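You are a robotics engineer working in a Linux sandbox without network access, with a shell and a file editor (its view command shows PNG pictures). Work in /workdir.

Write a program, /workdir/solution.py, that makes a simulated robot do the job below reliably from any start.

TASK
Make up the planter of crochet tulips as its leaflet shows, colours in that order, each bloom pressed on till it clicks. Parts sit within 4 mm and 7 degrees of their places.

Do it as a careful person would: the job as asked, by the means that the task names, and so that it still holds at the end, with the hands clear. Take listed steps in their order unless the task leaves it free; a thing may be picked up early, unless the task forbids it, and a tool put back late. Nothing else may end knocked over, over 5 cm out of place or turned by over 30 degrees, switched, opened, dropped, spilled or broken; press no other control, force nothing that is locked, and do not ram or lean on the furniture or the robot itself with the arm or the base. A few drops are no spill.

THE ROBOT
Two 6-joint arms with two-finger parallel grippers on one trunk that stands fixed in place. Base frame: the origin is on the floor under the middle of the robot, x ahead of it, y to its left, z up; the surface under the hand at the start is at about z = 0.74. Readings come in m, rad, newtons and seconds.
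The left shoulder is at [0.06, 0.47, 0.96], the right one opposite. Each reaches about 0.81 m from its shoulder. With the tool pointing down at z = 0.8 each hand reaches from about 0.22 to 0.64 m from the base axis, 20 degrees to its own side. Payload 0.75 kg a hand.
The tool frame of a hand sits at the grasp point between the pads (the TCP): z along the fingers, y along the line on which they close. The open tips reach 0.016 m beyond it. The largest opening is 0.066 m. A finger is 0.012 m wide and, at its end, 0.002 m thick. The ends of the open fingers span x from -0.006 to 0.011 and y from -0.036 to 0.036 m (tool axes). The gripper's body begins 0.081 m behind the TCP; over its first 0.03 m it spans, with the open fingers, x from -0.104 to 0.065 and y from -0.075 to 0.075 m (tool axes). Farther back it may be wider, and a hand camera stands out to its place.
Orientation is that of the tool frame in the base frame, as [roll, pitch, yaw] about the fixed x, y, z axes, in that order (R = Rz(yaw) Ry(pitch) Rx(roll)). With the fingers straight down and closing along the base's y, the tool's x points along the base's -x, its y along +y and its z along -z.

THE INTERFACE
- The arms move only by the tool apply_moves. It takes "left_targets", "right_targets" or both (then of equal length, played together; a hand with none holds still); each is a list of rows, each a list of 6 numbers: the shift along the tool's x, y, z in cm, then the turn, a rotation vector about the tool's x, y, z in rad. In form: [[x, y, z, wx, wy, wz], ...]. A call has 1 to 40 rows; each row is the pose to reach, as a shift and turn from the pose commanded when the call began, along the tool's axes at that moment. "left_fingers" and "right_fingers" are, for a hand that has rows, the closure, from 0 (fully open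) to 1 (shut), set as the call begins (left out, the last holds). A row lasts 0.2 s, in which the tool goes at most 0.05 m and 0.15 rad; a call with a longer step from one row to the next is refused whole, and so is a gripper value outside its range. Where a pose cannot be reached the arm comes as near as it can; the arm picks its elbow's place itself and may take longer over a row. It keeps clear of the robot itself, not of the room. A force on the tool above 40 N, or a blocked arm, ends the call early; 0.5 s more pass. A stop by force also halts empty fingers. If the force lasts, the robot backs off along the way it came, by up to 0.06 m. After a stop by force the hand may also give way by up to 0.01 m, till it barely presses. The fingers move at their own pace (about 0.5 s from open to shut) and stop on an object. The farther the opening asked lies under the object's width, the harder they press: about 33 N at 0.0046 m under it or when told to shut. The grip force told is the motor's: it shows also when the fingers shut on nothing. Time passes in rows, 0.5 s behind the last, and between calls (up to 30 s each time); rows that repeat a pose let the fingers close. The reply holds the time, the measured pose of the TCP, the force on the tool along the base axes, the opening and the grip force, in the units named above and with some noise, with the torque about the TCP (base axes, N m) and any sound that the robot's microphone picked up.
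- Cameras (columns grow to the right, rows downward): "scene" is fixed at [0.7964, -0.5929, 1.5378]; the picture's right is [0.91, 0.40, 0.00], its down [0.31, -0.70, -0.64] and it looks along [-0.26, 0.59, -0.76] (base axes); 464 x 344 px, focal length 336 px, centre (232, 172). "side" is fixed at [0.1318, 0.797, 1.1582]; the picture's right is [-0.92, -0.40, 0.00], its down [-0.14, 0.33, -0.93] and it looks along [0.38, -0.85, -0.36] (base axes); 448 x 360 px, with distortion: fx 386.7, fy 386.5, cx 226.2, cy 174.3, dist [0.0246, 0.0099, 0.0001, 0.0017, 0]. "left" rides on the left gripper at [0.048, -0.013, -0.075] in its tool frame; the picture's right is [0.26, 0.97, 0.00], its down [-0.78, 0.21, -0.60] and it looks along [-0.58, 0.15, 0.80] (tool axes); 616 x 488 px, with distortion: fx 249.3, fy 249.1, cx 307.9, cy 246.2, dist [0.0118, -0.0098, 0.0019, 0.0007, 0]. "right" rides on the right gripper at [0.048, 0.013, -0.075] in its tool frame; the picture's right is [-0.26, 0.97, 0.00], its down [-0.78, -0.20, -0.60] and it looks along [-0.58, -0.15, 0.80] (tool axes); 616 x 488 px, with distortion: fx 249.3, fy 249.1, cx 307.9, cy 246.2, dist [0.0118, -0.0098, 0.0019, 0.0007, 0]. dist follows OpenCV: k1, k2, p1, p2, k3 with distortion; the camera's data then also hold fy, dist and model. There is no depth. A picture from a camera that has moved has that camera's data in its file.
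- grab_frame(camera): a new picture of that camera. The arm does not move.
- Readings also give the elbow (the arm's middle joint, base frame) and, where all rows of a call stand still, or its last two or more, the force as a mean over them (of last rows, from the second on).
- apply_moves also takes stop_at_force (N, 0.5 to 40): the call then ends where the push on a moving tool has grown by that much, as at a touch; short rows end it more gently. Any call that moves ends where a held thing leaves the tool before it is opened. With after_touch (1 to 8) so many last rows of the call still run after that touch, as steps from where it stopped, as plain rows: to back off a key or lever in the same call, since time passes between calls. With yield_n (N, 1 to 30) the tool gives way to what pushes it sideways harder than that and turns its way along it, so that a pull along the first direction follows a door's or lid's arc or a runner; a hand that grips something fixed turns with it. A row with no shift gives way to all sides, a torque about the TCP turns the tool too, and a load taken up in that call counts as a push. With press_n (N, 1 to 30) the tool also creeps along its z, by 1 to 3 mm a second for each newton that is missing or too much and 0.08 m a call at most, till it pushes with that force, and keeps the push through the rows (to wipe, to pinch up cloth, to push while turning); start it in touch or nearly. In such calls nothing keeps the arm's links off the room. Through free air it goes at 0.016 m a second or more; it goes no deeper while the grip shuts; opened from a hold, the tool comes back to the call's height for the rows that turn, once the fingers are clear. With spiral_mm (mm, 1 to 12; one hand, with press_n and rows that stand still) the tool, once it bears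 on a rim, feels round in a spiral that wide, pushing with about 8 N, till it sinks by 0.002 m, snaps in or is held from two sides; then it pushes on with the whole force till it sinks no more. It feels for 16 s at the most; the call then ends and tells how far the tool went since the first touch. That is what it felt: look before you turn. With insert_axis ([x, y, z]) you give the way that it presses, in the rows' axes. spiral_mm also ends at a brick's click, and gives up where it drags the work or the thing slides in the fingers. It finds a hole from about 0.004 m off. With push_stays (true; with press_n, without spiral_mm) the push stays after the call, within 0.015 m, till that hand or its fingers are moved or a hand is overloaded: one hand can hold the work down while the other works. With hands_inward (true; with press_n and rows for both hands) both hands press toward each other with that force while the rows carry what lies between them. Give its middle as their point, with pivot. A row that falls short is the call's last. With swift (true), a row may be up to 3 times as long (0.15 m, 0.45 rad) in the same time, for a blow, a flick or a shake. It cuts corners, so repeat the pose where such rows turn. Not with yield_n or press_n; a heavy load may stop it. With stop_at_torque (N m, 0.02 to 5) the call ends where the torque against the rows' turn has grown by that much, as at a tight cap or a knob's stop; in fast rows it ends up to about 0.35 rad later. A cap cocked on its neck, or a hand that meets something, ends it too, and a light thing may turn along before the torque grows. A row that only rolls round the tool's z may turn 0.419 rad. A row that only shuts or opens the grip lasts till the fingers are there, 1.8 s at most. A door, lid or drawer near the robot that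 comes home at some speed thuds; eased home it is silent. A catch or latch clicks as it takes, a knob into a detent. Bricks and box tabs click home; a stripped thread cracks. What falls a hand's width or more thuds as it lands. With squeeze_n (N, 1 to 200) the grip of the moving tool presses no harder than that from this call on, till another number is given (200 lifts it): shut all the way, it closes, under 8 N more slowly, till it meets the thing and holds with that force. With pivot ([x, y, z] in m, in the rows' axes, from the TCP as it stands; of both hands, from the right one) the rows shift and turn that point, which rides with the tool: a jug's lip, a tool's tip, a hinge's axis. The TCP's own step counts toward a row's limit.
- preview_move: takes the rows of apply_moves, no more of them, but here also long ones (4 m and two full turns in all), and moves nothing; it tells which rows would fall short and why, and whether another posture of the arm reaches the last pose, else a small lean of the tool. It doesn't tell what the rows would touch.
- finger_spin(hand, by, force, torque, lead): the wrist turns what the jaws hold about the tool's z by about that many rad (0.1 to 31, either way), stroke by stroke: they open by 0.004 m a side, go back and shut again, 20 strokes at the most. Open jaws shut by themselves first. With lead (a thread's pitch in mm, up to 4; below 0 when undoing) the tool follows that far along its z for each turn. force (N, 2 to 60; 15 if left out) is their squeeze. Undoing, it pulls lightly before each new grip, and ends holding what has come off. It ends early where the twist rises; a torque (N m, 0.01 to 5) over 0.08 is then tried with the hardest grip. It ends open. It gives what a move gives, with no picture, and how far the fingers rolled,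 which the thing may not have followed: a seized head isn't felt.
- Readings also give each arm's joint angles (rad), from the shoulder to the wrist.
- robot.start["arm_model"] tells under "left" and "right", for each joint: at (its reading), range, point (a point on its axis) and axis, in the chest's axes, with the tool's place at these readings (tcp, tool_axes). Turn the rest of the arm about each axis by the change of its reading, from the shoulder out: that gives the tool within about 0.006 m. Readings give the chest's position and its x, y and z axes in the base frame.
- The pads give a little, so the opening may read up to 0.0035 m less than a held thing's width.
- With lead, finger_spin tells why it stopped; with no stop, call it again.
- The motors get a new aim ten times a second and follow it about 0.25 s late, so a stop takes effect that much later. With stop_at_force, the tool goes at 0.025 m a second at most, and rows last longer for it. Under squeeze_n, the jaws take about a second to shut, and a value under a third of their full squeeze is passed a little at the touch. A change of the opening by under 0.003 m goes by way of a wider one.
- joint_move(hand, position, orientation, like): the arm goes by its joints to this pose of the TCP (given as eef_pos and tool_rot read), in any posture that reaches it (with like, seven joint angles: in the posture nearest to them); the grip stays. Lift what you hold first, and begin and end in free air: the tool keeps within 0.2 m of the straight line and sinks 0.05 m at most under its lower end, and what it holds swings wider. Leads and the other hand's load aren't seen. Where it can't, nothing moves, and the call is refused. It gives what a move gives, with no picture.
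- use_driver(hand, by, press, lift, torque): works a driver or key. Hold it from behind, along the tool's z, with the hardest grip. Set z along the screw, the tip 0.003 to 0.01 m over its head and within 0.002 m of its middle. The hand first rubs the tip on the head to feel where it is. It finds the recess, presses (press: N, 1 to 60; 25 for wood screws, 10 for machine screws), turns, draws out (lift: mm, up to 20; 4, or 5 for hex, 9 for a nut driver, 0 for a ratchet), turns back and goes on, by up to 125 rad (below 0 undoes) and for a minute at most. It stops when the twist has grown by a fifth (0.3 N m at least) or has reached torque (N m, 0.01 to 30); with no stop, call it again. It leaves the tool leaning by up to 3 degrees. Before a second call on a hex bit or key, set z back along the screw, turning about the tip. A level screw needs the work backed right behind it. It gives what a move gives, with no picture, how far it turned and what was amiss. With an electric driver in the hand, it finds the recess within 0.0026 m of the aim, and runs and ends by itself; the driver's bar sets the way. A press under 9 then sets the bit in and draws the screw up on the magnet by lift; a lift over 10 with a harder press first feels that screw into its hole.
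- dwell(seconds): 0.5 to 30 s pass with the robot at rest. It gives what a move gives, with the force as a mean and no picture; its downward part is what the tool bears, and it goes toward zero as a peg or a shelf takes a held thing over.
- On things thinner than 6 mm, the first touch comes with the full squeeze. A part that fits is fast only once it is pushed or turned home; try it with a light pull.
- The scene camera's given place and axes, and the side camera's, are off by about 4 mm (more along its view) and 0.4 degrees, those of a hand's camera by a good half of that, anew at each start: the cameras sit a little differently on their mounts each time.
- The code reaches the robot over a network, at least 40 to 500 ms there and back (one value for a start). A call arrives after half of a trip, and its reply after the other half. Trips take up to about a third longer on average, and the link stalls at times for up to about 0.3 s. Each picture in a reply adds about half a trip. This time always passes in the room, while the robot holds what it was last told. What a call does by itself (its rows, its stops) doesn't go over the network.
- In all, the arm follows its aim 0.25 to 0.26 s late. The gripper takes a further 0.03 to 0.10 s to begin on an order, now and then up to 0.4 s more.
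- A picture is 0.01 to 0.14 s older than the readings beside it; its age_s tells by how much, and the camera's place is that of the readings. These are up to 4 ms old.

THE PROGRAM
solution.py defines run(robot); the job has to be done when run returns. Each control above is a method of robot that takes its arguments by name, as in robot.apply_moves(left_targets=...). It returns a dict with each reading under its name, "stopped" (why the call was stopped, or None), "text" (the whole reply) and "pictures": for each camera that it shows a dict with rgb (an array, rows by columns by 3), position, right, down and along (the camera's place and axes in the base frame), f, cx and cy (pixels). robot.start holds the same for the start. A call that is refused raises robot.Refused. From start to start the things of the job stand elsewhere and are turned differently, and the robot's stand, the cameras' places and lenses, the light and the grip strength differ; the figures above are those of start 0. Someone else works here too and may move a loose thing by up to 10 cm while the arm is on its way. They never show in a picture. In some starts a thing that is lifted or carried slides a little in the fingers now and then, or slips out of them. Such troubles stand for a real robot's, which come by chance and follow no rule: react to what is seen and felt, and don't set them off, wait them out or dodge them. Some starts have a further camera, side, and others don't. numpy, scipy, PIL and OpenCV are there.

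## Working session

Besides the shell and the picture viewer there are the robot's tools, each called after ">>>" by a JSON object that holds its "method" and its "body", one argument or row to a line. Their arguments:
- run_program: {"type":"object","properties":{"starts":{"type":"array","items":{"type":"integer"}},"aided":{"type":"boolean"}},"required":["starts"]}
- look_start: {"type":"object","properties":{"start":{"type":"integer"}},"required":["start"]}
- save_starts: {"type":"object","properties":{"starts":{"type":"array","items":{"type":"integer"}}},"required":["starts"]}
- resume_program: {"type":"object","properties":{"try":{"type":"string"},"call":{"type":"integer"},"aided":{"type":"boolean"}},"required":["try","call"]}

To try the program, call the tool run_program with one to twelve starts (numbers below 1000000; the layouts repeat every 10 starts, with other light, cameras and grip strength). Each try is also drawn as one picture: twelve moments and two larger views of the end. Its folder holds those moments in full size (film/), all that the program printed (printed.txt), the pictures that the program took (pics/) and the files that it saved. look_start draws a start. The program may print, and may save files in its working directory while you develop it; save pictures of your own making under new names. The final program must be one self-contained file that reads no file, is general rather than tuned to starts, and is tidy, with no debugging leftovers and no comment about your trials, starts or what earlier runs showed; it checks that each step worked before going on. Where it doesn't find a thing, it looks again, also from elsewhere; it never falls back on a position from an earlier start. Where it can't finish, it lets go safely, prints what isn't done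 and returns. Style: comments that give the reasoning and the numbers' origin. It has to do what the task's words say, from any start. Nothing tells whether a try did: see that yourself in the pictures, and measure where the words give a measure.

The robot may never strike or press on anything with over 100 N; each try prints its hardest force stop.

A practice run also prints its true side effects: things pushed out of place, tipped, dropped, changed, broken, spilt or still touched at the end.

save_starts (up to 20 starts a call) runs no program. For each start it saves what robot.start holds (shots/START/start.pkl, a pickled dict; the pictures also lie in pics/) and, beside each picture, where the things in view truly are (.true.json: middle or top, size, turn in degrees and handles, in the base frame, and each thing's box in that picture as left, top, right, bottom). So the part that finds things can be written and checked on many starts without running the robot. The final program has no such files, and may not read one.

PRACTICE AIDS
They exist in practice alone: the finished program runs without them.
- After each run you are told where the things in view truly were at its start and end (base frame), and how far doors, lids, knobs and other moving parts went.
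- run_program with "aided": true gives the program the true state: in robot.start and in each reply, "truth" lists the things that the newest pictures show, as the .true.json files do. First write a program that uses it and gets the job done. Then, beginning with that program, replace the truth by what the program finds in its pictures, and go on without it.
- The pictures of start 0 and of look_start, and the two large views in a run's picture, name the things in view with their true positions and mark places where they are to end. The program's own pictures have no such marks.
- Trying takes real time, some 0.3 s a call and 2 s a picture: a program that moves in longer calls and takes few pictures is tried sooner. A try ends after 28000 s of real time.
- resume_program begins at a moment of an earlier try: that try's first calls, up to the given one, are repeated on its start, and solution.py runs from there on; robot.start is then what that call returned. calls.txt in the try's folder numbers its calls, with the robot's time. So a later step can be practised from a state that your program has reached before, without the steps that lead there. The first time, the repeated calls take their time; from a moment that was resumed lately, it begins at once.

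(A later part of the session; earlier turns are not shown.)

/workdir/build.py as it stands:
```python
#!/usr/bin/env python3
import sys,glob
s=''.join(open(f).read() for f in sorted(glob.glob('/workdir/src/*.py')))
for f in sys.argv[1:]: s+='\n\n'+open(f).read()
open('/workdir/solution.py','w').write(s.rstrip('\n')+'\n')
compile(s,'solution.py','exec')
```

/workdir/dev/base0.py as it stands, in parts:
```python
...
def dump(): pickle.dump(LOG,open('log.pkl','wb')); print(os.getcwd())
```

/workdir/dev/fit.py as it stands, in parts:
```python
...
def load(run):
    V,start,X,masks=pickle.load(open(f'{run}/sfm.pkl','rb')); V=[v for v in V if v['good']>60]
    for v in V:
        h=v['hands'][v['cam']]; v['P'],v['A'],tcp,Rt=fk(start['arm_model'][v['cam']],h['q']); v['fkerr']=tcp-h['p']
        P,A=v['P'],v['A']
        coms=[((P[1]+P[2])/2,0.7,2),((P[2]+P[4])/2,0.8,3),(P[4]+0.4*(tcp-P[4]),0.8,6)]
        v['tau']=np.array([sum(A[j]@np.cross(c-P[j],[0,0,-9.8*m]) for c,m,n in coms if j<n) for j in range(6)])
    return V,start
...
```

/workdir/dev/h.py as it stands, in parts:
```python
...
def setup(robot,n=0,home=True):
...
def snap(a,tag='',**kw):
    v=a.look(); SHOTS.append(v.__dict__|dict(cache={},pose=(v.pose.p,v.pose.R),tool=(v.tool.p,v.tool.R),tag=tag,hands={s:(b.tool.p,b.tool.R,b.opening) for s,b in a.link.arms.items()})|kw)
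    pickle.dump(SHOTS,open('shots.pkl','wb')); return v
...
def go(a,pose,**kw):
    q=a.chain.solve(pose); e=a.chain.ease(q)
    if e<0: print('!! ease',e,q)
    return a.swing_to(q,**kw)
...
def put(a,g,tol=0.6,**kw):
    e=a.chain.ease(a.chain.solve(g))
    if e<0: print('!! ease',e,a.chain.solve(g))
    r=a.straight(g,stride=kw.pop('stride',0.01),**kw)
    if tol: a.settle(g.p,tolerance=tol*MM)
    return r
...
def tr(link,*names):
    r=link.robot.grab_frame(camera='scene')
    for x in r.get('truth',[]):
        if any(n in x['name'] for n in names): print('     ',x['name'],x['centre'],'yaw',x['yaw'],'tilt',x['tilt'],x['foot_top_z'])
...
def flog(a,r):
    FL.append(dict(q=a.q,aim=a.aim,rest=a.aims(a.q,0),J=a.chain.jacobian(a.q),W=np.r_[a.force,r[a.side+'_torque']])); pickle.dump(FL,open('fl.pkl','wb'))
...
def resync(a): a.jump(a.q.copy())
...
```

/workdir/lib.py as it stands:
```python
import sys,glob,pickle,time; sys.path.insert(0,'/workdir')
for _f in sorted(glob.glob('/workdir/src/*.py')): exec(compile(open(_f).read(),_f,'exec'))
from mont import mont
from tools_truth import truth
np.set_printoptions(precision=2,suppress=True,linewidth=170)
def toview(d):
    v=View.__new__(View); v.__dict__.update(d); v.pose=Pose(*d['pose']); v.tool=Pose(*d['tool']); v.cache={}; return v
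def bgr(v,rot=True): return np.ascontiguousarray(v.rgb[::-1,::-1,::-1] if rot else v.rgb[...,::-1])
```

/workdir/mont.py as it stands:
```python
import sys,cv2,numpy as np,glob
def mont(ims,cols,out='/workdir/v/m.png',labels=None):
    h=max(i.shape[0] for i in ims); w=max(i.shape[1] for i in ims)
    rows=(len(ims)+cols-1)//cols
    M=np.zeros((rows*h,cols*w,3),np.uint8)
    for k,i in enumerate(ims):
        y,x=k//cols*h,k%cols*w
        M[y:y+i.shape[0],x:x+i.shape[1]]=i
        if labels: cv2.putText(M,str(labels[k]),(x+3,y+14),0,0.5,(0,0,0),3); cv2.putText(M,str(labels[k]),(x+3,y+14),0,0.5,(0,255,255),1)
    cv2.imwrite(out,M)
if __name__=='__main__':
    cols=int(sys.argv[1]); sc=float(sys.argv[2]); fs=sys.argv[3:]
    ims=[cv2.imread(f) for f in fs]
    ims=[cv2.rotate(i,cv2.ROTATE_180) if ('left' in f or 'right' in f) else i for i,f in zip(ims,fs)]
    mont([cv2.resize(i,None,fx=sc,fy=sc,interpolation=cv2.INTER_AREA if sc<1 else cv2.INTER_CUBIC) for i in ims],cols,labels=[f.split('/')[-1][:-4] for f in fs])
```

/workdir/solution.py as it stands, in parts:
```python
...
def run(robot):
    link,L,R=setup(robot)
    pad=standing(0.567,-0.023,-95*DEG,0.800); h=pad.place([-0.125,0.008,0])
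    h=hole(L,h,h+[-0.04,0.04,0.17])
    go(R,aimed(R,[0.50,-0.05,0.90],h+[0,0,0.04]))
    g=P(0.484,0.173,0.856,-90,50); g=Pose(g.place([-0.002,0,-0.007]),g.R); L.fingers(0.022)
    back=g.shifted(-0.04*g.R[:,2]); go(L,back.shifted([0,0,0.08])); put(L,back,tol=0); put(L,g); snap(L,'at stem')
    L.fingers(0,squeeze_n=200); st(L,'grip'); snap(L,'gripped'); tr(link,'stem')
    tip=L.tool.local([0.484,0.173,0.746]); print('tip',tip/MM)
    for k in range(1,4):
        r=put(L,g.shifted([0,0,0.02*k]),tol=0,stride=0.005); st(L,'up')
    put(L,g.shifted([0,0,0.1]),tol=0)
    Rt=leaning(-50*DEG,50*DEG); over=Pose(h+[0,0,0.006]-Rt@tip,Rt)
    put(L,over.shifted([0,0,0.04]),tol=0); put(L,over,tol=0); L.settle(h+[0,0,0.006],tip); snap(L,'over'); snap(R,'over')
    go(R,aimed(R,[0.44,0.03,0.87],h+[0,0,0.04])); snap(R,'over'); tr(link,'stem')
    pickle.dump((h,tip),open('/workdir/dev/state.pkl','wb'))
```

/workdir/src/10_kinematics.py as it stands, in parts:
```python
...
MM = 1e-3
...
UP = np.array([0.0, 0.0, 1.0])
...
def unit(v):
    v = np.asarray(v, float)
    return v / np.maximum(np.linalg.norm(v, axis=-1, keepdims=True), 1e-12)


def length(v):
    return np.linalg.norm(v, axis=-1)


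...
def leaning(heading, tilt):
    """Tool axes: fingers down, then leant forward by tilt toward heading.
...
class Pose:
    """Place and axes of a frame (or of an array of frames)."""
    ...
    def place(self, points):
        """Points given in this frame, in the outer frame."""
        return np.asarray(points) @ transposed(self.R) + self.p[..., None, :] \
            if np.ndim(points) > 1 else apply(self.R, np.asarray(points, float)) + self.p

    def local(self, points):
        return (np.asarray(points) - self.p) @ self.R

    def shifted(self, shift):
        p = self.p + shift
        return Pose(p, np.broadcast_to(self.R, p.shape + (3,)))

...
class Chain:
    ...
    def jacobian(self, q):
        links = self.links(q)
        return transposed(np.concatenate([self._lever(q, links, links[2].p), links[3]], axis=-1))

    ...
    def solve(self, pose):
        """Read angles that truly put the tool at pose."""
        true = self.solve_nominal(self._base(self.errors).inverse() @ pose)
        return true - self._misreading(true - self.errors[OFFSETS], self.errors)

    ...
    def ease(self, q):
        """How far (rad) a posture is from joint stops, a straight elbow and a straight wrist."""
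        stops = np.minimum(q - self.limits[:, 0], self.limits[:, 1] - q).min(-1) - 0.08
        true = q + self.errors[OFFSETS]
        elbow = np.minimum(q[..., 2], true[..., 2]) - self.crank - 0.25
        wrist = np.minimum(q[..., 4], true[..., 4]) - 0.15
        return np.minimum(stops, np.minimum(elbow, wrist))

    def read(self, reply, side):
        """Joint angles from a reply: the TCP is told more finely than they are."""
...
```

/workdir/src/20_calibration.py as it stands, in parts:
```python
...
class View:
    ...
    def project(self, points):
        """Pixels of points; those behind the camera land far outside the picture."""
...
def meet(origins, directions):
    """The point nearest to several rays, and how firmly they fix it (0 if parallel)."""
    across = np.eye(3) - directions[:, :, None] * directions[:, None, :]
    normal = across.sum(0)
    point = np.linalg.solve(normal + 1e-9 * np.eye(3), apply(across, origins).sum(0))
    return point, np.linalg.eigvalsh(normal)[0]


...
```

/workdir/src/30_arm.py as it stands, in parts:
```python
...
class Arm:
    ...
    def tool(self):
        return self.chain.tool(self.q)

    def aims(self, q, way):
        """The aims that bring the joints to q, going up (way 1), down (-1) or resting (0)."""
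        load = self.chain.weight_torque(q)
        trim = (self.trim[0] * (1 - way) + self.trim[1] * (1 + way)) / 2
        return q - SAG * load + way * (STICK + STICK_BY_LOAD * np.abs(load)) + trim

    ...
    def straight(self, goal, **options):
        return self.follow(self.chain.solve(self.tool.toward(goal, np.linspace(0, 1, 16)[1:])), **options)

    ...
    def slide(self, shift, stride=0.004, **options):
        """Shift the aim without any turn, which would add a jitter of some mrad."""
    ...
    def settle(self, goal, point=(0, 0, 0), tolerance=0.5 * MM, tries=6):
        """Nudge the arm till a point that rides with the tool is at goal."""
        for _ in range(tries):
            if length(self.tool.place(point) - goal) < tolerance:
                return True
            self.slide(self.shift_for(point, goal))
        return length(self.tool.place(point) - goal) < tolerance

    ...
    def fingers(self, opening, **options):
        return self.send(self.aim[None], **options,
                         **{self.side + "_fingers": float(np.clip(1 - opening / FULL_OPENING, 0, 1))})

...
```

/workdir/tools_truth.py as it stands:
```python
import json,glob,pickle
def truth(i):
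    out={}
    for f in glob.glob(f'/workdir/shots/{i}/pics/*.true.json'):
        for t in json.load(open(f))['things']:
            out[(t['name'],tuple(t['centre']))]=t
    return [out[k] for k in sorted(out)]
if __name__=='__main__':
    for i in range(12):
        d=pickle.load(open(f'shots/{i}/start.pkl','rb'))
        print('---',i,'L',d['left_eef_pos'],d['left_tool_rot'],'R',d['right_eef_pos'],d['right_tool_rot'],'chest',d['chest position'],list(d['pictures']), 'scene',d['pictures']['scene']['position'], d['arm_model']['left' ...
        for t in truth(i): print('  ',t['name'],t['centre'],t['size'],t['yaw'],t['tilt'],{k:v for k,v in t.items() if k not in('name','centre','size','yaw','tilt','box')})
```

View /workdir/v/m.png

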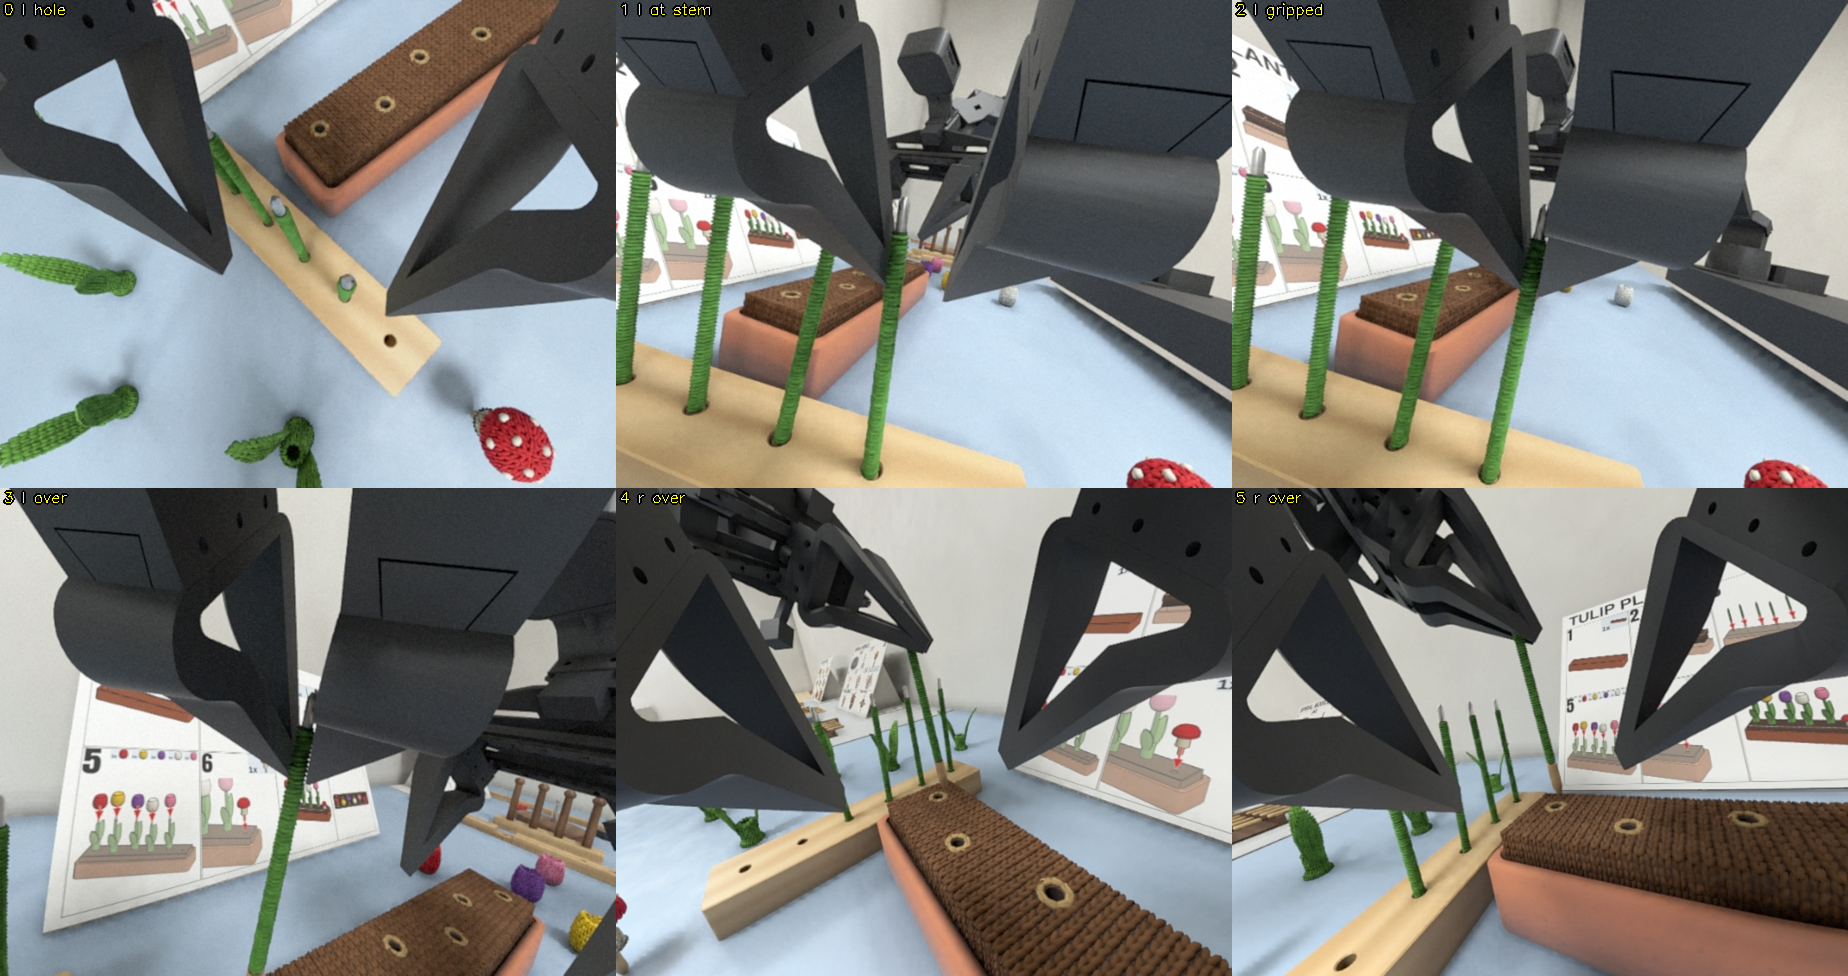

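```bash
cd /workdir && cat > dev/z.py <<'E'
exec(open('/workdir/lib.py').read())
def zoom(v,c,half=0.03,px=500,gamma=0.75):
    """upright virtual view centred on point c, with mm ticks"""
    d=unit(c-v.pose.p); r=unit(np.cross(d,UP)); u=np.cross(r,d)
    a,b=np.meshgrid(np.linspace(-half,half,px),np.linspace(half,-half,px))
    uv=v.project((c+a[...,None]*r+b[...,None]*u).reshape(-1,3)).reshape(px,px,2).astype(np.float32)
    im=cv2.remap(v.rgb[...,::-1],uv[...,0],uv[...,1],cv2.INTER_CUBIC); im=(255*(im/255.)**gamma).astype(np.uint8)
    for t in np.arange(-int(half*200)*5,half*1000+.1,5):
        k=int(round((t*MM/half+1)/2*(px-1))); L=14 if t%10==0 else 7
        cv2.line(im,(k,px-1),(k,px-L),(0,255,255),1); cv2.line(im,(0,k),(L,k),(0,255,255),1)
    cv2.drawMarker(im,(px//2,px//2),(255,0,255),cv2.MARKER_CROSS,9,1)
    return im
def shots(run='last'):
    run=sorted(glob.glob('/workdir/runs/*'))[-1] if run=='last' else glob.glob(f'/workdir/runs/{run}*')[0]
    return [toview(s) for s in pickle.load(open(run+'/shots.pkl','rb'))]
E
cat > dev/t.py <<'E'
exec(open('/workdir/dev/z.py').read())
S=shots(); c=np.array([.587,.100,.800])
mont([zoom(S[4],c+[0,0,.01]),zoom(S[5],c+[0,0,.01]),zoom(S[1],np.array([.484,.177,.87]),0.02)],3)
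E
python3 dev/t.py
```

```text
(no output)
```

View /workdir/v/m.png

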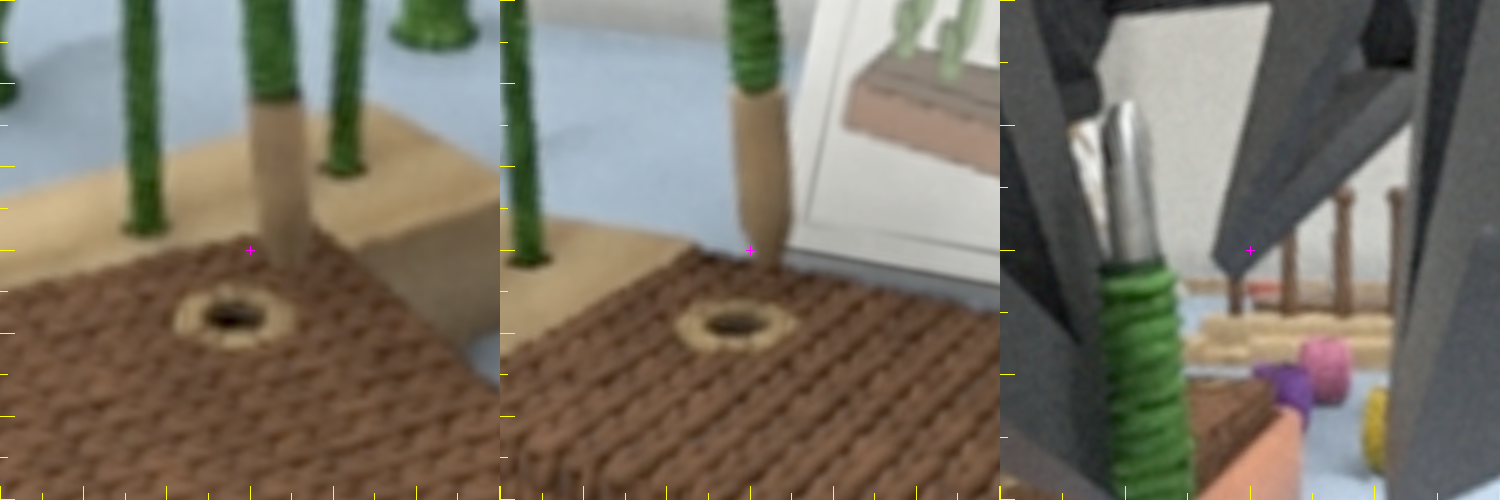

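```bash
cd /workdir && cat >> dev/z.py <<'E'
def zray(v,c,xy,half=0.03,px=500):
    d=unit(c-v.pose.p); r=unit(np.cross(d,UP)); u=np.cross(r,d)
    return v.pose.p,unit(c+(xy[0]%px/(px-1)*2-1)*half*r-(xy[1]%px/(px-1)*2-1)*half*u-v.pose.p)
def pt(*rays):
    o=np.array([r[0] for r in rays]); d=np.array([r[1] for r in rays]); p=meet(o,d)[0]
    print((p/MM).round(1),'miss',length(np.cross(p-o,d))/MM); return p
E
cat > dev/t.py <<'E'
exec(open('/workdir/dev/z.py').read())
S=shots(); c=np.array([.587,.100,.810])
h=pt(zray(S[4],c,(235,314)),zray(S[5],c,(736,323)))
t=pt(zray(S[4],c,(286,266)),zray(S[5],c,(768,268)))
w=pt(zray(S[4],c,(276,100)),zray(S[5],c,(758,92)))
T=Pose(*S[5].hands['left'][:2]); print(T.local(t)/MM,T.local(w)/MM,T.p)
pickle.dump((h,T.local(t)),open('/workdir/dev/state.pkl','wb'))
E
python3 dev/t.py
cat > dev/e10.py <<'E'
def run(robot):
    link,L,R=setup(robot,home=False); resync(L); resync(R)
    h,tip=pickle.load(open('/workdir/dev/state.pkl','rb'))
    g=L.tool.shifted(h+[0,0,0.003]-L.tool.place(tip))
    put(L,g.shifted([0,0,0.012]),tol=0); put(L,g,tol=0,relax=False,stride=0.004); L.settle(h+[0,0,0.002],tip); snap(R,'over')
    for k in range(22):
        r=L.slide(np.array([0,0,-3*MM])); flog(L,r); print(k,((L.tool.place(tip)-h)/MM).round(1),L.force,((L.aim-L.aims(L.q,0))*1e3).round())
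        if k in(3,8): snap(R)
        if L.force[2]>14: break
    snap(R,'down'); tr(link,'stem')
E
./build.py dev/h.py dev/e10.py; tail -1 runs/017_start0/calls.txt
```

```text
[585.6 101.2 800.7] miss [0.05 0.05]
[592.3 100.1 805.9] miss [0.23 0.23]
[591.1 100.8 828.4] miss [0.05 0.05]
[86.41  3.97 79.63] [70.01  3.46 64.2 ] [0.59 0.1  0.92]
103 183.2 s grab_frame
```

>>> {"method": "resume_program", "body": {
  "try": "runs/017_start0",
  "call": 103,
  "aided": true
}}

```text
start 0: the program crashed; ended at 184 s after 1 calls; force stops 0; side effects: tulip stem1 is still touched; picture: runs/018_start0/film.png
truly, at the start (base frame, m): clay planter middle [0.561, -0.029, 0.763], turned -94.0 degrees; soil pad middle [0.449, -0.032, 0.766], turned -95.0 degrees; tulip stem middle [0.484, 0.173, 0.814], turned -87.0 degrees; leaf pair middle [0.385, 0.372, 0.776], turned 102.0 degrees; tulip stem middle [0.524, 0.174, 0.814], turned -87.0 degrees; leaf pair middle [0.629, 0.311, 0.776], turned 122.0 degrees; tulip stem middle [0.57, 0.175, 0.814], turned -87.0 degrees; leaf pair middle [0.752, 0.285, 0.776], turned -144.0 degrees; tulip stem middle [0.608, 0.178, 0.814], turned -87.0 degrees; leaf pair middle [0.435, 0.265, 0.776], turned -83.0 degrees; tulip stem middle [0.651, 0.177, 0.814], turned -87.0 degrees; leaf pair middle [0.543, 0.359, 0.776], turned -13.0 degrees; crochet toadstool middle [0.364, 0.159, 0.769], turned 75.0 degrees; tulip bloom middle [0.646, -0.225, 0.76], turned 17.0 degrees; tulip bloom middle [0.481, -0.249, 0.76], turned 111.0 degrees; tulip bloom middle [0.545, -0.308, 0.76], turned 111.0 degrees
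truly, at the end (base frame, m): clay planter middle [0.566, -0.024, 0.763], turned -94.0 degrees; soil pad middle [0.567, -0.023, 0.774], turned -95.0 degrees; tulip stem middle [0.586, 0.102, 0.873], turned -52.0 degrees; leaf pair middle [0.385, 0.372, 0.776], turned 102.0 degrees; tulip stem middle [0.524, 0.171, 0.813], turned -87.0 degrees; leaf pair middle [0.629, 0.311, 0.776], turned 122.0 degrees; tulip stem middle [0.571, 0.174, 0.813], turned -88.0 degrees; leaf pair middle [0.752, 0.285, 0.776], turned -144.0 degrees; tulip stem middle [0.611, 0.178, 0.814], turned -88.0 degrees; leaf pair middle [0.435, 0.265, 0.776], turned -83.0 degrees; tulip stem middle [0.655, 0.181, 0.814], turned -87.0 degrees; leaf pair middle [0.543, 0.359, 0.776], turned -13.0 degrees; crochet toadstool middle [0.364, 0.159, 0.769], turned 75.0 degrees; tulip bloom middle [0.646, -0.225, 0.76], turned 17.0 degrees; tulip bloom middle [0.481, -0.249, 0.76], turned 111.0 degrees; tulip bloom middle [0.545, -0.308, 0.76], turned 111.0 degrees
Traceback (most recent call last):
  File "solution.py", line 685, in run
    link,L,R=setup(robot,home=False); resync(L); resync(R)
                                      ~~~~~~^^^
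  File "solution.py", line 674, in resync
    def resync(a): a.jump(a.q.copy())
                   ~~~~~~^^^^^^^^^^^^
  File "solution.py", line 590, in jump
    reply = self.link.call("joint_move", hand=self.side, position=pose.p.tolist(),
  File "solution.py", line 666, in _logged
    r=_call(self,name,**k); s=sounds(r)
  File "solution.py", line 611, in call
    reply = getattr(self.robot, name)(**arguments)
Refused: it found no way there; nothing moved
```

```bash
cd /workdir && head -12 $(ls -d runs/* | tail -1)/printed.txt; cat > dev/t.py <<'E'
exec(open('/workdir/dev/z.py').read())
S=shots(); c=np.array([.5856,.1012,.810])
mont([zoom(s,c,px=400) for s in S],4)
E
python3 dev/t.py
```

```text
Traceback (most recent call last):
  File "solution.py", line 685, in run
    link,L,R=setup(robot,home=False); resync(L); resync(R)
                                      ~~~~~~^^^
  File "solution.py", line 674, in resync
    def resync(a): a.jump(a.q.copy())
                   ~~~~~~^^^^^^^^^^^^
  File "solution.py", line 590, in jumpTraceback (most recent call last):
  File "/workdir/dev/t.py", line 2, in <module>
    S=shots(); c=np.array([.5856,.1012,.810])
  File "<string>", line 15, in shots
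FileNotFoundError: [Errno 2] No such file or directory: '/workdir/runs/018_start0/shots.pkl'
```

View /workdir/v/m.png

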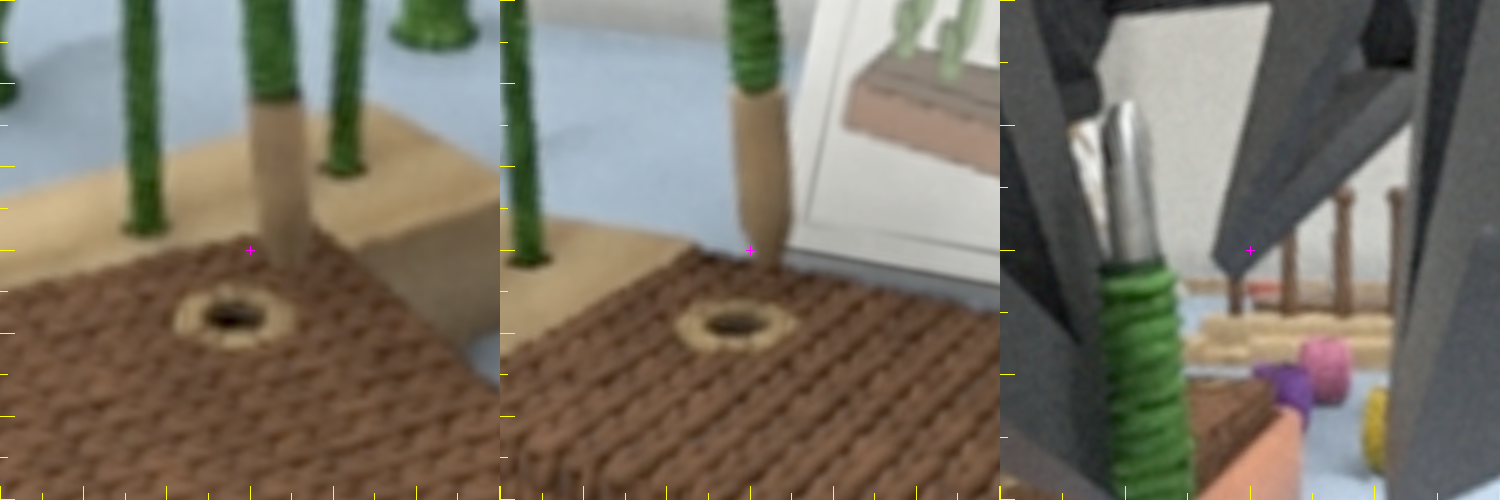

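```bash
cd /workdir && sed -i 's/; resync(L); resync(R)//' dev/e10.py && ./build.py dev/h.py dev/e10.py
```

```text
(no output)
```

>>> {"method": "resume_program", "body": {
  "try": "runs/017_start0",
  "call": 103,
  "aided": true
}}

```text
start 0: the program ran to its end; ended at 220 s after 27 calls; force stops 0; side effects: tulip stem1 is still touched; picture: runs/019_start0/film.png
truly, at the start (base frame, m): clay planter middle [0.561, -0.029, 0.763], turned -94.0 degrees; soil pad middle [0.449, -0.032, 0.766], turned -95.0 degrees; tulip stem middle [0.484, 0.173, 0.814], turned -87.0 degrees; leaf pair middle [0.385, 0.372, 0.776], turned 102.0 degrees; tulip stem middle [0.524, 0.174, 0.814], turned -87.0 degrees; leaf pair middle [0.629, 0.311, 0.776], turned 122.0 degrees; tulip stem middle [0.57, 0.175, 0.814], turned -87.0 degrees; leaf pair middle [0.752, 0.285, 0.776], turned -144.0 degrees; tulip stem middle [0.608, 0.178, 0.814], turned -87.0 degrees; leaf pair middle [0.435, 0.265, 0.776], turned -83.0 degrees; tulip stem middle [0.651, 0.177, 0.814], turned -87.0 degrees; leaf pair middle [0.543, 0.359, 0.776], turned -13.0 degrees; crochet toadstool middle [0.364, 0.159, 0.769], turned 75.0 degrees; tulip bloom middle [0.646, -0.225, 0.76], turned 17.0 degrees; tulip bloom middle [0.481, -0.249, 0.76], turned 111.0 degrees; tulip bloom middle [0.545, -0.308, 0.76], turned 111.0 degrees
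truly, at the end (base frame, m): clay planter middle [0.566, -0.024, 0.763], turned -94.0 degrees; soil pad middle [0.567, -0.023, 0.774], turned -95.0 degrees; tulip stem middle [0.584, 0.098, 0.867], turned -51.0 degrees; leaf pair middle [0.385, 0.372, 0.776], turned 102.0 degrees; tulip stem middle [0.524, 0.171, 0.813], turned -87.0 degrees; leaf pair middle [0.629, 0.311, 0.776], turned 122.0 degrees; tulip stem middle [0.571, 0.174, 0.813], turned -88.0 degrees; leaf pair middle [0.752, 0.285, 0.776], turned -144.0 degrees; tulip stem middle [0.611, 0.178, 0.814], turned -88.0 degrees; leaf pair middle [0.435, 0.265, 0.776], turned -83.0 degrees; tulip stem middle [0.655, 0.181, 0.814], turned -87.0 degrees; leaf pair middle [0.543, 0.359, 0.776], turned -13.0 degrees; crochet toadstool middle [0.364, 0.159, 0.769], turned 75.0 degrees; tulip bloom middle [0.646, -0.225, 0.76], turned 17.0 degrees; tulip bloom middle [0.481, -0.249, 0.76], turned 111.0 degrees; tulip bloom middle [0.545, -0.308, 0.76], turned 111.0 degrees
0 [ 0.9 -1.7  2.9] [ 4. -2.  1.] [-5.  3.  7.  2.  0. -0.]
1 [-0.2 -1.3  0.4] [ 4.7 -1.7  1.1] [-5.  7.  1.  6.  1. -4.]
2 [-0.5 -1.6 -0.9] [ 3.  -1.4  1.8] [-5. 10. -1. 10.  0. -9.]
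3 [-0.1 -1.9 -0.8] [-1.3  0.5  2.6] [-5. 15.  1.  2. -2. -1.]
4 [ 1.3 -2.9 -0.7] [ 0.5 -0.2  3.7] [-5. 18.  1.  9.  1. -7.]
5 [ 2.3 -3.7 -0.7] [ 1.2 -0.2  5.9] [ -5.  22.   1.  14.   3. -13.]
6 [ 3.5 -4.8 -0.5] [-0.4  1.1  6.8] [-5. 25.  5. 13.  2. -9.]
7 [ 4.4 -5.3 -0.7] [-0.7  0.6  7.3] [-4. 29.  7.  7.  3. -0.]
8 [ 6.3 -6.5 -0.5] [-1.9  1.3  8.8] [-4. 31. 10. 14.  5. -7.]
9 [ 8.  -7.5 -0.5] [ 2.2 -0.9  9.6] [ -4.  33.  11.  21.   9. -14.]
10 [ 8.6 -8.1 -0.5] [ 1.3  0.3 10.4] [-4. 37. 13. 15.  7. -7.]
11 [10.3 -9.2 -0.4] [ 0.5  0.  12.7] [ -4.  40.  15.  19.   9. -10.]
12 [ 11.3 -10.2  -0.5] [-0.6  1.3 12.5] [ -4.  43.  17.  22.   9. -11.]
13 [ 13.  -10.9  -0.3] [ 0.1  1.1 14.8] [ -4.  45.  20.  24.  10. -15.]
      tulip stem [0.584, 0.098, 0.867] yaw -51.0 tilt 0 [0.8, 0.935]
      tulip stem [0.524, 0.171, 0.813] yaw -87.0 tilt 4 [0.746, 0.881]
      tulip stem [0.571, 0.174, 0.813] yaw -88.0 tilt 3 [0.746, 0.881]
      tulip stem [0.611, 0.178, 0.814] yaw -88.0 tilt 0 [0.746, 0.881]
      tulip stem [0.655, 0.181, 0.814] yaw -87.0 tilt 2 [0.746, 0.881]
```

```bash
cd /workdir && head -10 $(ls -d runs/* | tail -1)/printed.txt; python3 dev/t.py
```

```text
0 [ 0.9 -1.7  2.9] [ 4. -2.  1.] [-5.  3.  7.  2.  0. -0.]
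1 [-0.2 -1.3  0.4] [ 4.7 -1.7  1.1] [-5.  7.  1.  6.  1. -4.]
2 [-0.5 -1.6 -0.9] [ 3.  -1.4  1.8] [-5. 10. -1. 10.  0. -9.]
3 [-0.1 -1.9 -0.8] [-1.3  0.5  2.6] [-5. 15.  1.  2. -2. -1.]
4 [ 1.3 -2.9 -0.7] [ 0.5 -0.2  3.7] [-5. 18.  1.  9.  1. -7.]
5 [ 2.3 -3.7 -0.7] [ 1.2 -0.2  5.9] [ -5.  22.   1.  14.   3. -13.]
6 [ 3.5 -4.8 -0.5] [-0.4  1.1  6.8] [-5. 25.  5. 13.  2. -9.]
7 [ 4.4 -5.3 -0.7] [-0.7  0.6  7.3] [-4. 29.  7.  7.  3. -0.]
8 [ 6.3 -6.5 -0.5] [-1.9  1.3  8.8] [-4. 31. 10. 14.  5. -7.]
9 [ 8.  -7.5 -0.5] [ 2.2 -0.9  9.6] [ -4.  33.  11.  21.   9. -14.]
```

View /workdir/v/m.png

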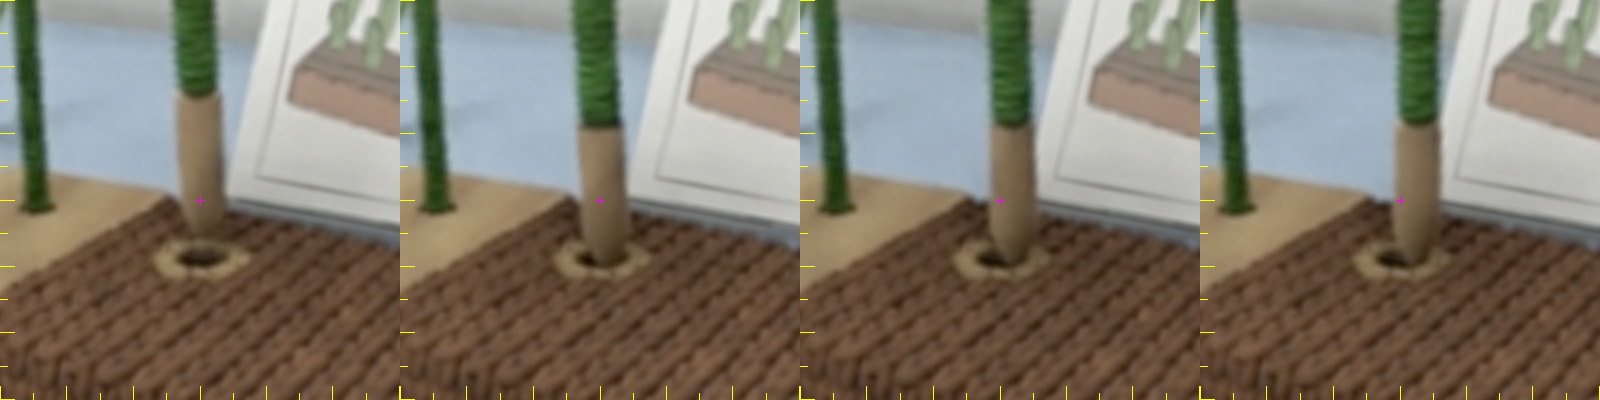

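```bash
cd /workdir
cat > dev/e11.py <<'E'
def direction(a,q):
    Ji=np.linalg.inv(a.chain.jacobian(q))[:3,:3]; down=Ji@-UP
    s=np.where(down>=0,1,-1); rate=s*np.maximum(np.abs(down),[0.9,1.0,1.0])
    d=np.linalg.solve(Ji,rate); return d/-d[2]
def run(robot):
    link,L,R=setup(robot); rng=np.random.default_rng(0); pt=np.array([50,0,42])*MM; out=[]
    for k in range(12):
        while 1:
            g=Pose(np.array([rng.uniform(.38,.48),rng.uniform(-0.1,.15),rng.uniform(.95,.97)]),leaning(rng.uniform(-.9,-.2),rng.uniform(.6,.9)))
            if L.chain.ease(L.chain.solve(g))>0.1: break
        q=L.chain.solve(g); d=direction(L,q); goal=g.place(pt); row=[]
        go(L,g.shifted(-0.02*d))
        for rep in range(2):
            if rep: put(L,g.shifted(-0.02*d),tol=0)
            put(L,g.shifted(-0.010*d),tol=0,relax=False,stride=0.004); e=[L.tool.place(pt)-goal+0.01*d]
            for h in ((5,2,0) if rep==0 else (6,3,1.2,0)):
                L.slide(goal-h*MM*d-L.tool.place(pt)); e.append(L.tool.place(pt)-goal+h*MM*d)
            for h in (2,4,8):
                L.slide(np.array([0,0,-2*MM*(1+(h==8))])); e.append(L.tool.place(pt)-goal+h*MM*UP)
            row.append(length(np.array(e)[:,:2])/MM)
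        print(d.round(1),'bend %.2f'%q[4],row[0].round(1),row[1].round(1)); out.append(np.concatenate(row))
    print(np.sqrt((np.array(out)**2).mean(0)))
E
./build.py dev/h.py dev/e11.py
```

```text
(no output)
```

>>> {"method": "run_program", "body": {
  "starts": [0],
  "aided": true
}}

```text
start 0: the program ran to its end; ended at 351 s after 206 calls; force stops 0; side effects: none; picture: runs/020_start0/film.png
truly, at the start (base frame, m): clay planter middle [0.561, -0.029, 0.763], turned -94.0 degrees; soil pad middle [0.449, -0.032, 0.766], turned -95.0 degrees; tulip stem middle [0.484, 0.173, 0.814], turned -87.0 degrees; leaf pair middle [0.385, 0.372, 0.776], turned 102.0 degrees; tulip stem middle [0.524, 0.174, 0.814], turned -87.0 degrees; leaf pair middle [0.629, 0.311, 0.776], turned 122.0 degrees; tulip stem middle [0.57, 0.175, 0.814], turned -87.0 degrees; leaf pair middle [0.752, 0.285, 0.776], turned -144.0 degrees; tulip stem middle [0.608, 0.178, 0.814], turned -87.0 degrees; leaf pair middle [0.435, 0.265, 0.776], turned -83.0 degrees; tulip stem middle [0.651, 0.177, 0.814], turned -87.0 degrees; leaf pair middle [0.543, 0.359, 0.776], turned -13.0 degrees; crochet toadstool middle [0.364, 0.159, 0.769], turned 75.0 degrees; tulip bloom middle [0.646, -0.225, 0.76], turned 17.0 degrees; tulip bloom middle [0.481, -0.249, 0.76], turned 111.0 degrees; tulip bloom middle [0.545, -0.308, 0.76], turned 111.0 degrees
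truly, at the end (base frame, m): clay planter middle [0.561, -0.029, 0.763], turned -94.0 degrees; soil pad middle [0.449, -0.032, 0.766], turned -95.0 degrees; tulip stem middle [0.484, 0.173, 0.814], turned -87.0 degrees; leaf pair middle [0.385, 0.372, 0.776], turned 102.0 degrees; tulip stem middle [0.524, 0.174, 0.814], turned -87.0 degrees; leaf pair middle [0.629, 0.311, 0.776], turned 122.0 degrees; tulip stem middle [0.57, 0.175, 0.814], turned -87.0 degrees; leaf pair middle [0.752, 0.285, 0.776], turned -144.0 degrees; tulip stem middle [0.608, 0.178, 0.814], turned -87.0 degrees; leaf pair middle [0.435, 0.265, 0.776], turned -83.0 degrees; tulip stem middle [0.651, 0.177, 0.814], turned -87.0 degrees; leaf pair middle [0.543, 0.359, 0.776], turned -13.0 degrees; crochet toadstool middle [0.364, 0.159, 0.769], turned 75.0 degrees; tulip bloom middle [0.646, -0.225, 0.76], turned 17.0 degrees; tulip bloom middle [0.481, -0.249, 0.76], turned 111.0 degrees; tulip bloom middle [0.545, -0.308, 0.76], turned 111.0 degrees
[-0.3 -0.3 -1. ] bend 0.34 [0.5 0.6 0.3 0.3 0.5 0.4 0.4] [0.5 0.1 0.5 0.8 0.2 0.6 1.1 1.3]
[-0.3 -0.2 -1. ] bend 0.39 [0.4 0.7 0.6 1.  0.3 0.3 0.6] [1.  1.1 0.4 0.7 1.4 0.9 0.6 0.8]
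[ 0.4  0.2 -1. ] bend 0.64 [0.8 0.6 1.2 1.1 0.6 1.  1.6] [0.6 0.4 1.  1.5 0.9 0.8 1.  1.4]
[-0.2 -0.2 -1. ] bend 0.36 [1.2 0.2 0.3 0.7 0.2 0.5 0.4] [0.8 0.1 0.5 0.6 0.2 0.3 1.4 1.2]
[-0.4 -0.2 -1. ] bend 0.83 [1.6 1.  0.6 1.  0.2 0.9 1.4] [0.8 1.  1.1 1.2 0.6 0.9 1.5 2.9]
[ 0.2  0.2 -1. ] bend 0.43 [1.1 0.5 0.3 0.9 1.  1.2 1.4] [0.8 0.5 0.4 0.5 0.2 0.8 2.  1.8]
[-0.4 -0.2 -1. ] bend 0.71 [0.5 0.8 0.7 0.2 0.3 0.4 0.4] [0.9 0.5 0.2 0.5 0.4 0.3 0.2 0.3]
[-0.4 -0.2 -1. ] bend 0.87 [0.9 0.7 1.6 1.1 1.1 1.2 0.9] [0.8 1.  1.5 1.8 1.4 1.3 1.3 2.8]
[ 0.4  0.2 -1. ] bend 0.63 [0.2 0.3 1.  1.4 1.8 1.5 1.6] [0.7 0.6 0.3 0.6 0.6 1.8 1.1 1.4]
[-0.4 -0.3 -1. ] bend 0.43 [2.3 2.1 1.4 0.9 1.  1.1 2.9] [0.5 0.8 0.5 0.3 0.7 0.5 0.7 0.7]
[-0.3 -0.3 -1. ] bend 0.68 [0.1 0.3 1.  0.9 1.  1.  1.4] [0.5 0.6 0.2 0.4 0.8 0.9 1.  1.3]
[ 0.3  0.2 -1. ] bend 0.67 [0.4 0.4 0.7 0.1 0.4 0.5 0.7] [1.2 0.6 0.6 0.9 1.  0.8 0.7 1.1]
[1.03 0.82 0.92 0.88 0.83 0.93 1.32 0.78 0.69 0.7  0.93 0.8  0.91 1.15 1.6 ]
```

```bash
cd /workdir
cat >> dev/h.py <<'E'
def thread(a,point,mouth,depth,preload=3*MM,step=2*MM,verbose=True,start=8*MM,tries=30):
    g=a.tool.shifted(mouth-a.tool.place(point))
    put(a,g.shifted([0,0,start+0.008]),tol=0); put(a,g.shifted([0,0,start]),tol=0,relax=False,stride=0.004)
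    z=a.tool.place(point)[2]
    for k in range(tries):
        p=a.tool.place(point); e=mouth-p
        if e[2]>depth: return True
        z2=max(z-step,p[2]-preload-step*(e[2]<-1.5*MM or e[2]>2.5*MM))
        if -2.5*MM<e[2]<-0.8*MM and length(e[:2])>0.8*MM: z2=z-0.3*MM
        r=a.slide(np.r_[0.7*e[:2],min(z2-z,0)]); z=min(z,z2); flog(a,r)
        if verbose: print('  ',k,((a.tool.place(point)-mouth)/MM).round(1),'owed %.1f'%((a.tool.place(point)[2]-z)/MM),a.force)
    return False
def push(a,point,mouth,limit,step=3*MM,n=20,gain=0.7):
    for k in range(n):
        e=mouth-a.tool.place(point); r=a.slide(np.r_[gain*e[:2],-step]); flog(a,r)
        print('  p',k,((a.tool.place(point)-mouth)/MM).round(1),a.force)
        if a.force[2]>limit: break
E
cat > dev/e10.py <<'E'
def run(robot):
    link,L,R=setup(robot,home=False)
    h,tip=pickle.load(open('/workdir/dev/state.pkl','rb'))
    thread(L,tip,h,6*MM,tries=16); snap(R)
    push(L,tip,h,12,step=4*MM); snap(R,'down'); tr(link,'stem')
    L.straight(L.tool); L.fingers(0.025); put(L,L.tool.shifted(-0.04*L.tool.R[:,2]),tol=0); snap(R); snap(L); tr(link,'stem')
E
./build.py dev/h.py dev/e10.py; cat > last.sh <<'E'
cat $(ls -d /workdir/runs/* | tail -1)/printed.txt
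E
chmod +x last.sh
```

```text
(no output)
```

>>> {"method": "resume_program", "body": {
  "try": "runs/017_start0",
  "call": 103,
  "aided": true
}}

```text
start 0: the program ran to its end; ended at 228 s after 32 calls; force stops 0; side effects: none; picture: runs/021_start0/film.png
truly, at the start (base frame, m): clay planter middle [0.561, -0.029, 0.763], turned -94.0 degrees; soil pad middle [0.449, -0.032, 0.766], turned -95.0 degrees; tulip stem middle [0.484, 0.173, 0.814], turned -87.0 degrees; leaf pair middle [0.385, 0.372, 0.776], turned 102.0 degrees; tulip stem middle [0.524, 0.174, 0.814], turned -87.0 degrees; leaf pair middle [0.629, 0.311, 0.776], turned 122.0 degrees; tulip stem middle [0.57, 0.175, 0.814], turned -87.0 degrees; leaf pair middle [0.752, 0.285, 0.776], turned -144.0 degrees; tulip stem middle [0.608, 0.178, 0.814], turned -87.0 degrees; leaf pair middle [0.435, 0.265, 0.776], turned -83.0 degrees; tulip stem middle [0.651, 0.177, 0.814], turned -87.0 degrees; leaf pair middle [0.543, 0.359, 0.776], turned -13.0 degrees; crochet toadstool middle [0.364, 0.159, 0.769], turned 75.0 degrees; tulip bloom middle [0.646, -0.225, 0.76], turned 17.0 degrees; tulip bloom middle [0.481, -0.249, 0.76], turned 111.0 degrees; tulip bloom middle [0.545, -0.308, 0.76], turned 111.0 degrees
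truly, at the end (base frame, m): clay planter middle [0.567, -0.024, 0.763], turned -94.0 degrees; soil pad middle [0.567, -0.023, 0.774], turned -95.0 degrees; tulip stem middle [0.534, 0.163, 0.782], turned -119.0 degrees; leaf pair middle [0.385, 0.372, 0.776], turned 102.0 degrees; tulip stem middle [0.531, 0.178, 0.813], turned -85.0 degrees; leaf pair middle [0.629, 0.311, 0.776], turned 122.0 degrees; tulip stem middle [0.571, 0.174, 0.813], turned -88.0 degrees; leaf pair middle [0.752, 0.285, 0.776], turned -144.0 degrees; tulip stem middle [0.611, 0.178, 0.814], turned -88.0 degrees; leaf pair middle [0.435, 0.265, 0.776], turned -83.0 degrees; tulip stem middle [0.655, 0.181, 0.814], turned -87.0 degrees; leaf pair middle [0.543, 0.359, 0.776], turned -13.0 degrees; crochet toadstool middle [0.364, 0.159, 0.769], turned 75.0 degrees; tulip bloom middle [0.646, -0.225, 0.76], turned 17.0 degrees; tulip bloom middle [0.481, -0.249, 0.76], turned 111.0 degrees; tulip bloom middle [0.545, -0.308, 0.76], turned 111.0 degrees
   0 [-1.8  1.3  3.8] owed -2.5 [-1.2  0.8  3.5]
   1 [-1.7  2.5 -0.6] owed -4.8 [-5.6  3.1  2.9]
   2 [ 0.7  0.7 -0.6] owed -2.8 [-5.9  4.8  4. ]
   3 [ 1.7 -0.  -0.7] owed -0.9 [-4.8  2.7  5.1]
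   4 [ 3.1 -1.1 -0.4] owed 1.3 [-0.5  0.4  3.5]
   5 [ 3.9 -2.2 -0.5] owed 3.0 [ 4.3 -1.2  5. ]
   6 [ 2.1 -2.2 -0.4] owed 3.1 [ 6.3 -3.   4.9]
   7 [-0.  -1.2 -0.7] owed 2.8 [ 7.  -2.6  5. ]
   8 [-1.  -0.8 -0.9] owed 2.8 [ 5.4 -1.5  5.4]
   9 [-1.3 -0.8 -0.9] owed 3.0 [0.5 0.5 4.6]
   10 [-1.4 -0.9 -0.9] owed 3.0 [ 1.6 -0.6  4.8]
   11 [-1.5 -0.9 -0.8] owed 3.0 [-0.1 -0.5  5.3]
   12 [-2.  -0.8 -0.9] owed 3.0 [-2.8  0.9  4.7]
   13 [-2.2 -0.4 -0.9] owed 3.0 [-6.4  3.8  5. ]
   14 [-1.9 -0.4 -0.9] owed 3.0 [-7.5  2.7  4.9]
   15 [-1.4 -0.6 -0.8] owed 3.1 [-7.8  3.2  4.6]
  p 0 [ 1.1 -0.4 -0.9] [-5.3  1.3  8.2]
  p 1 [ 4.1 -1.2 -0.7] [-4.   2.   9.2]
  p 2 [ 6.5 -2.1 -0.7] [ 3.6 -1.4  9.7]
  p 3 [ 4.8 -0.4 -0.5] [ 4.7 -3.  10.7]
  p 4 [ 3.8  0.1 -1.2] [ 4.6 -1.3 12.1]
      tulip stem [0.578, 0.107, 0.867] yaw -52.0 tilt 5 [0.799, 0.935]
      tulip stem [0.524, 0.171, 0.813] yaw -87.0 tilt 4 [0.746, 0.881]
      tulip stem [0.571, 0.174, 0.813] yaw -88.0 tilt 3 [0.746, 0.881]
      tulip stem [0.611, 0.178, 0.814] yaw -88.0 tilt 0 [0.746, 0.881]
      tulip stem [0.655, 0.181, 0.814] yaw -87.0 tilt 2 [0.746, 0.881]
      tulip stem [0.534, 0.163, 0.782] yaw -119.0 tilt 99 [0.767, 0.797]
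      tulip stem [0.531, 0.178, 0.813] yaw -85.0 tilt 6 [0.746, 0.881]
      tulip stem [0.571, 0.174, 0.813] yaw -88.0 tilt 3 [0.746, 0.881]
      tulip stem [0.611, 0.178, 0.814] yaw -88.0 tilt 0 [0.746, 0.881]
      tulip stem [0.655, 0.181, 0.814] yaw -87.0 tilt 2 [0.746, 0.881]
```

```bash
cd /workdir && ./last.sh | head -12; python3 dev/t.py
```

```text
   0 [-1.8  1.3  3.8] owed -2.5 [-1.2  0.8  3.5]
   1 [-1.7  2.5 -0.6] owed -4.8 [-5.6  3.1  2.9]
   2 [ 0.7  0.7 -0.6] owed -2.8 [-5.9  4.8  4. ]
   3 [ 1.7 -0.  -0.7] owed -0.9 [-4.8  2.7  5.1]
   4 [ 3.1 -1.1 -0.4] owed 1.3 [-0.5  0.4  3.5]
   5 [ 3.9 -2.2 -0.5] owed 3.0 [ 4.3 -1.2  5. ]
   6 [ 2.1 -2.2 -0.4] owed 3.1 [ 6.3 -3.   4.9]
   7 [-0.  -1.2 -0.7] owed 2.8 [ 7.  -2.6  5. ]
   8 [-1.  -0.8 -0.9] owed 2.8 [ 5.4 -1.5  5.4]
   9 [-1.3 -0.8 -0.9] owed 3.0 [0.5 0.5 4.6]
   10 [-1.4 -0.9 -0.9] owed 3.0 [ 1.6 -0.6  4.8]
   11 [-1.5 -0.9 -0.8] owed 3.0 [-0.1 -0.5  5.3]
```

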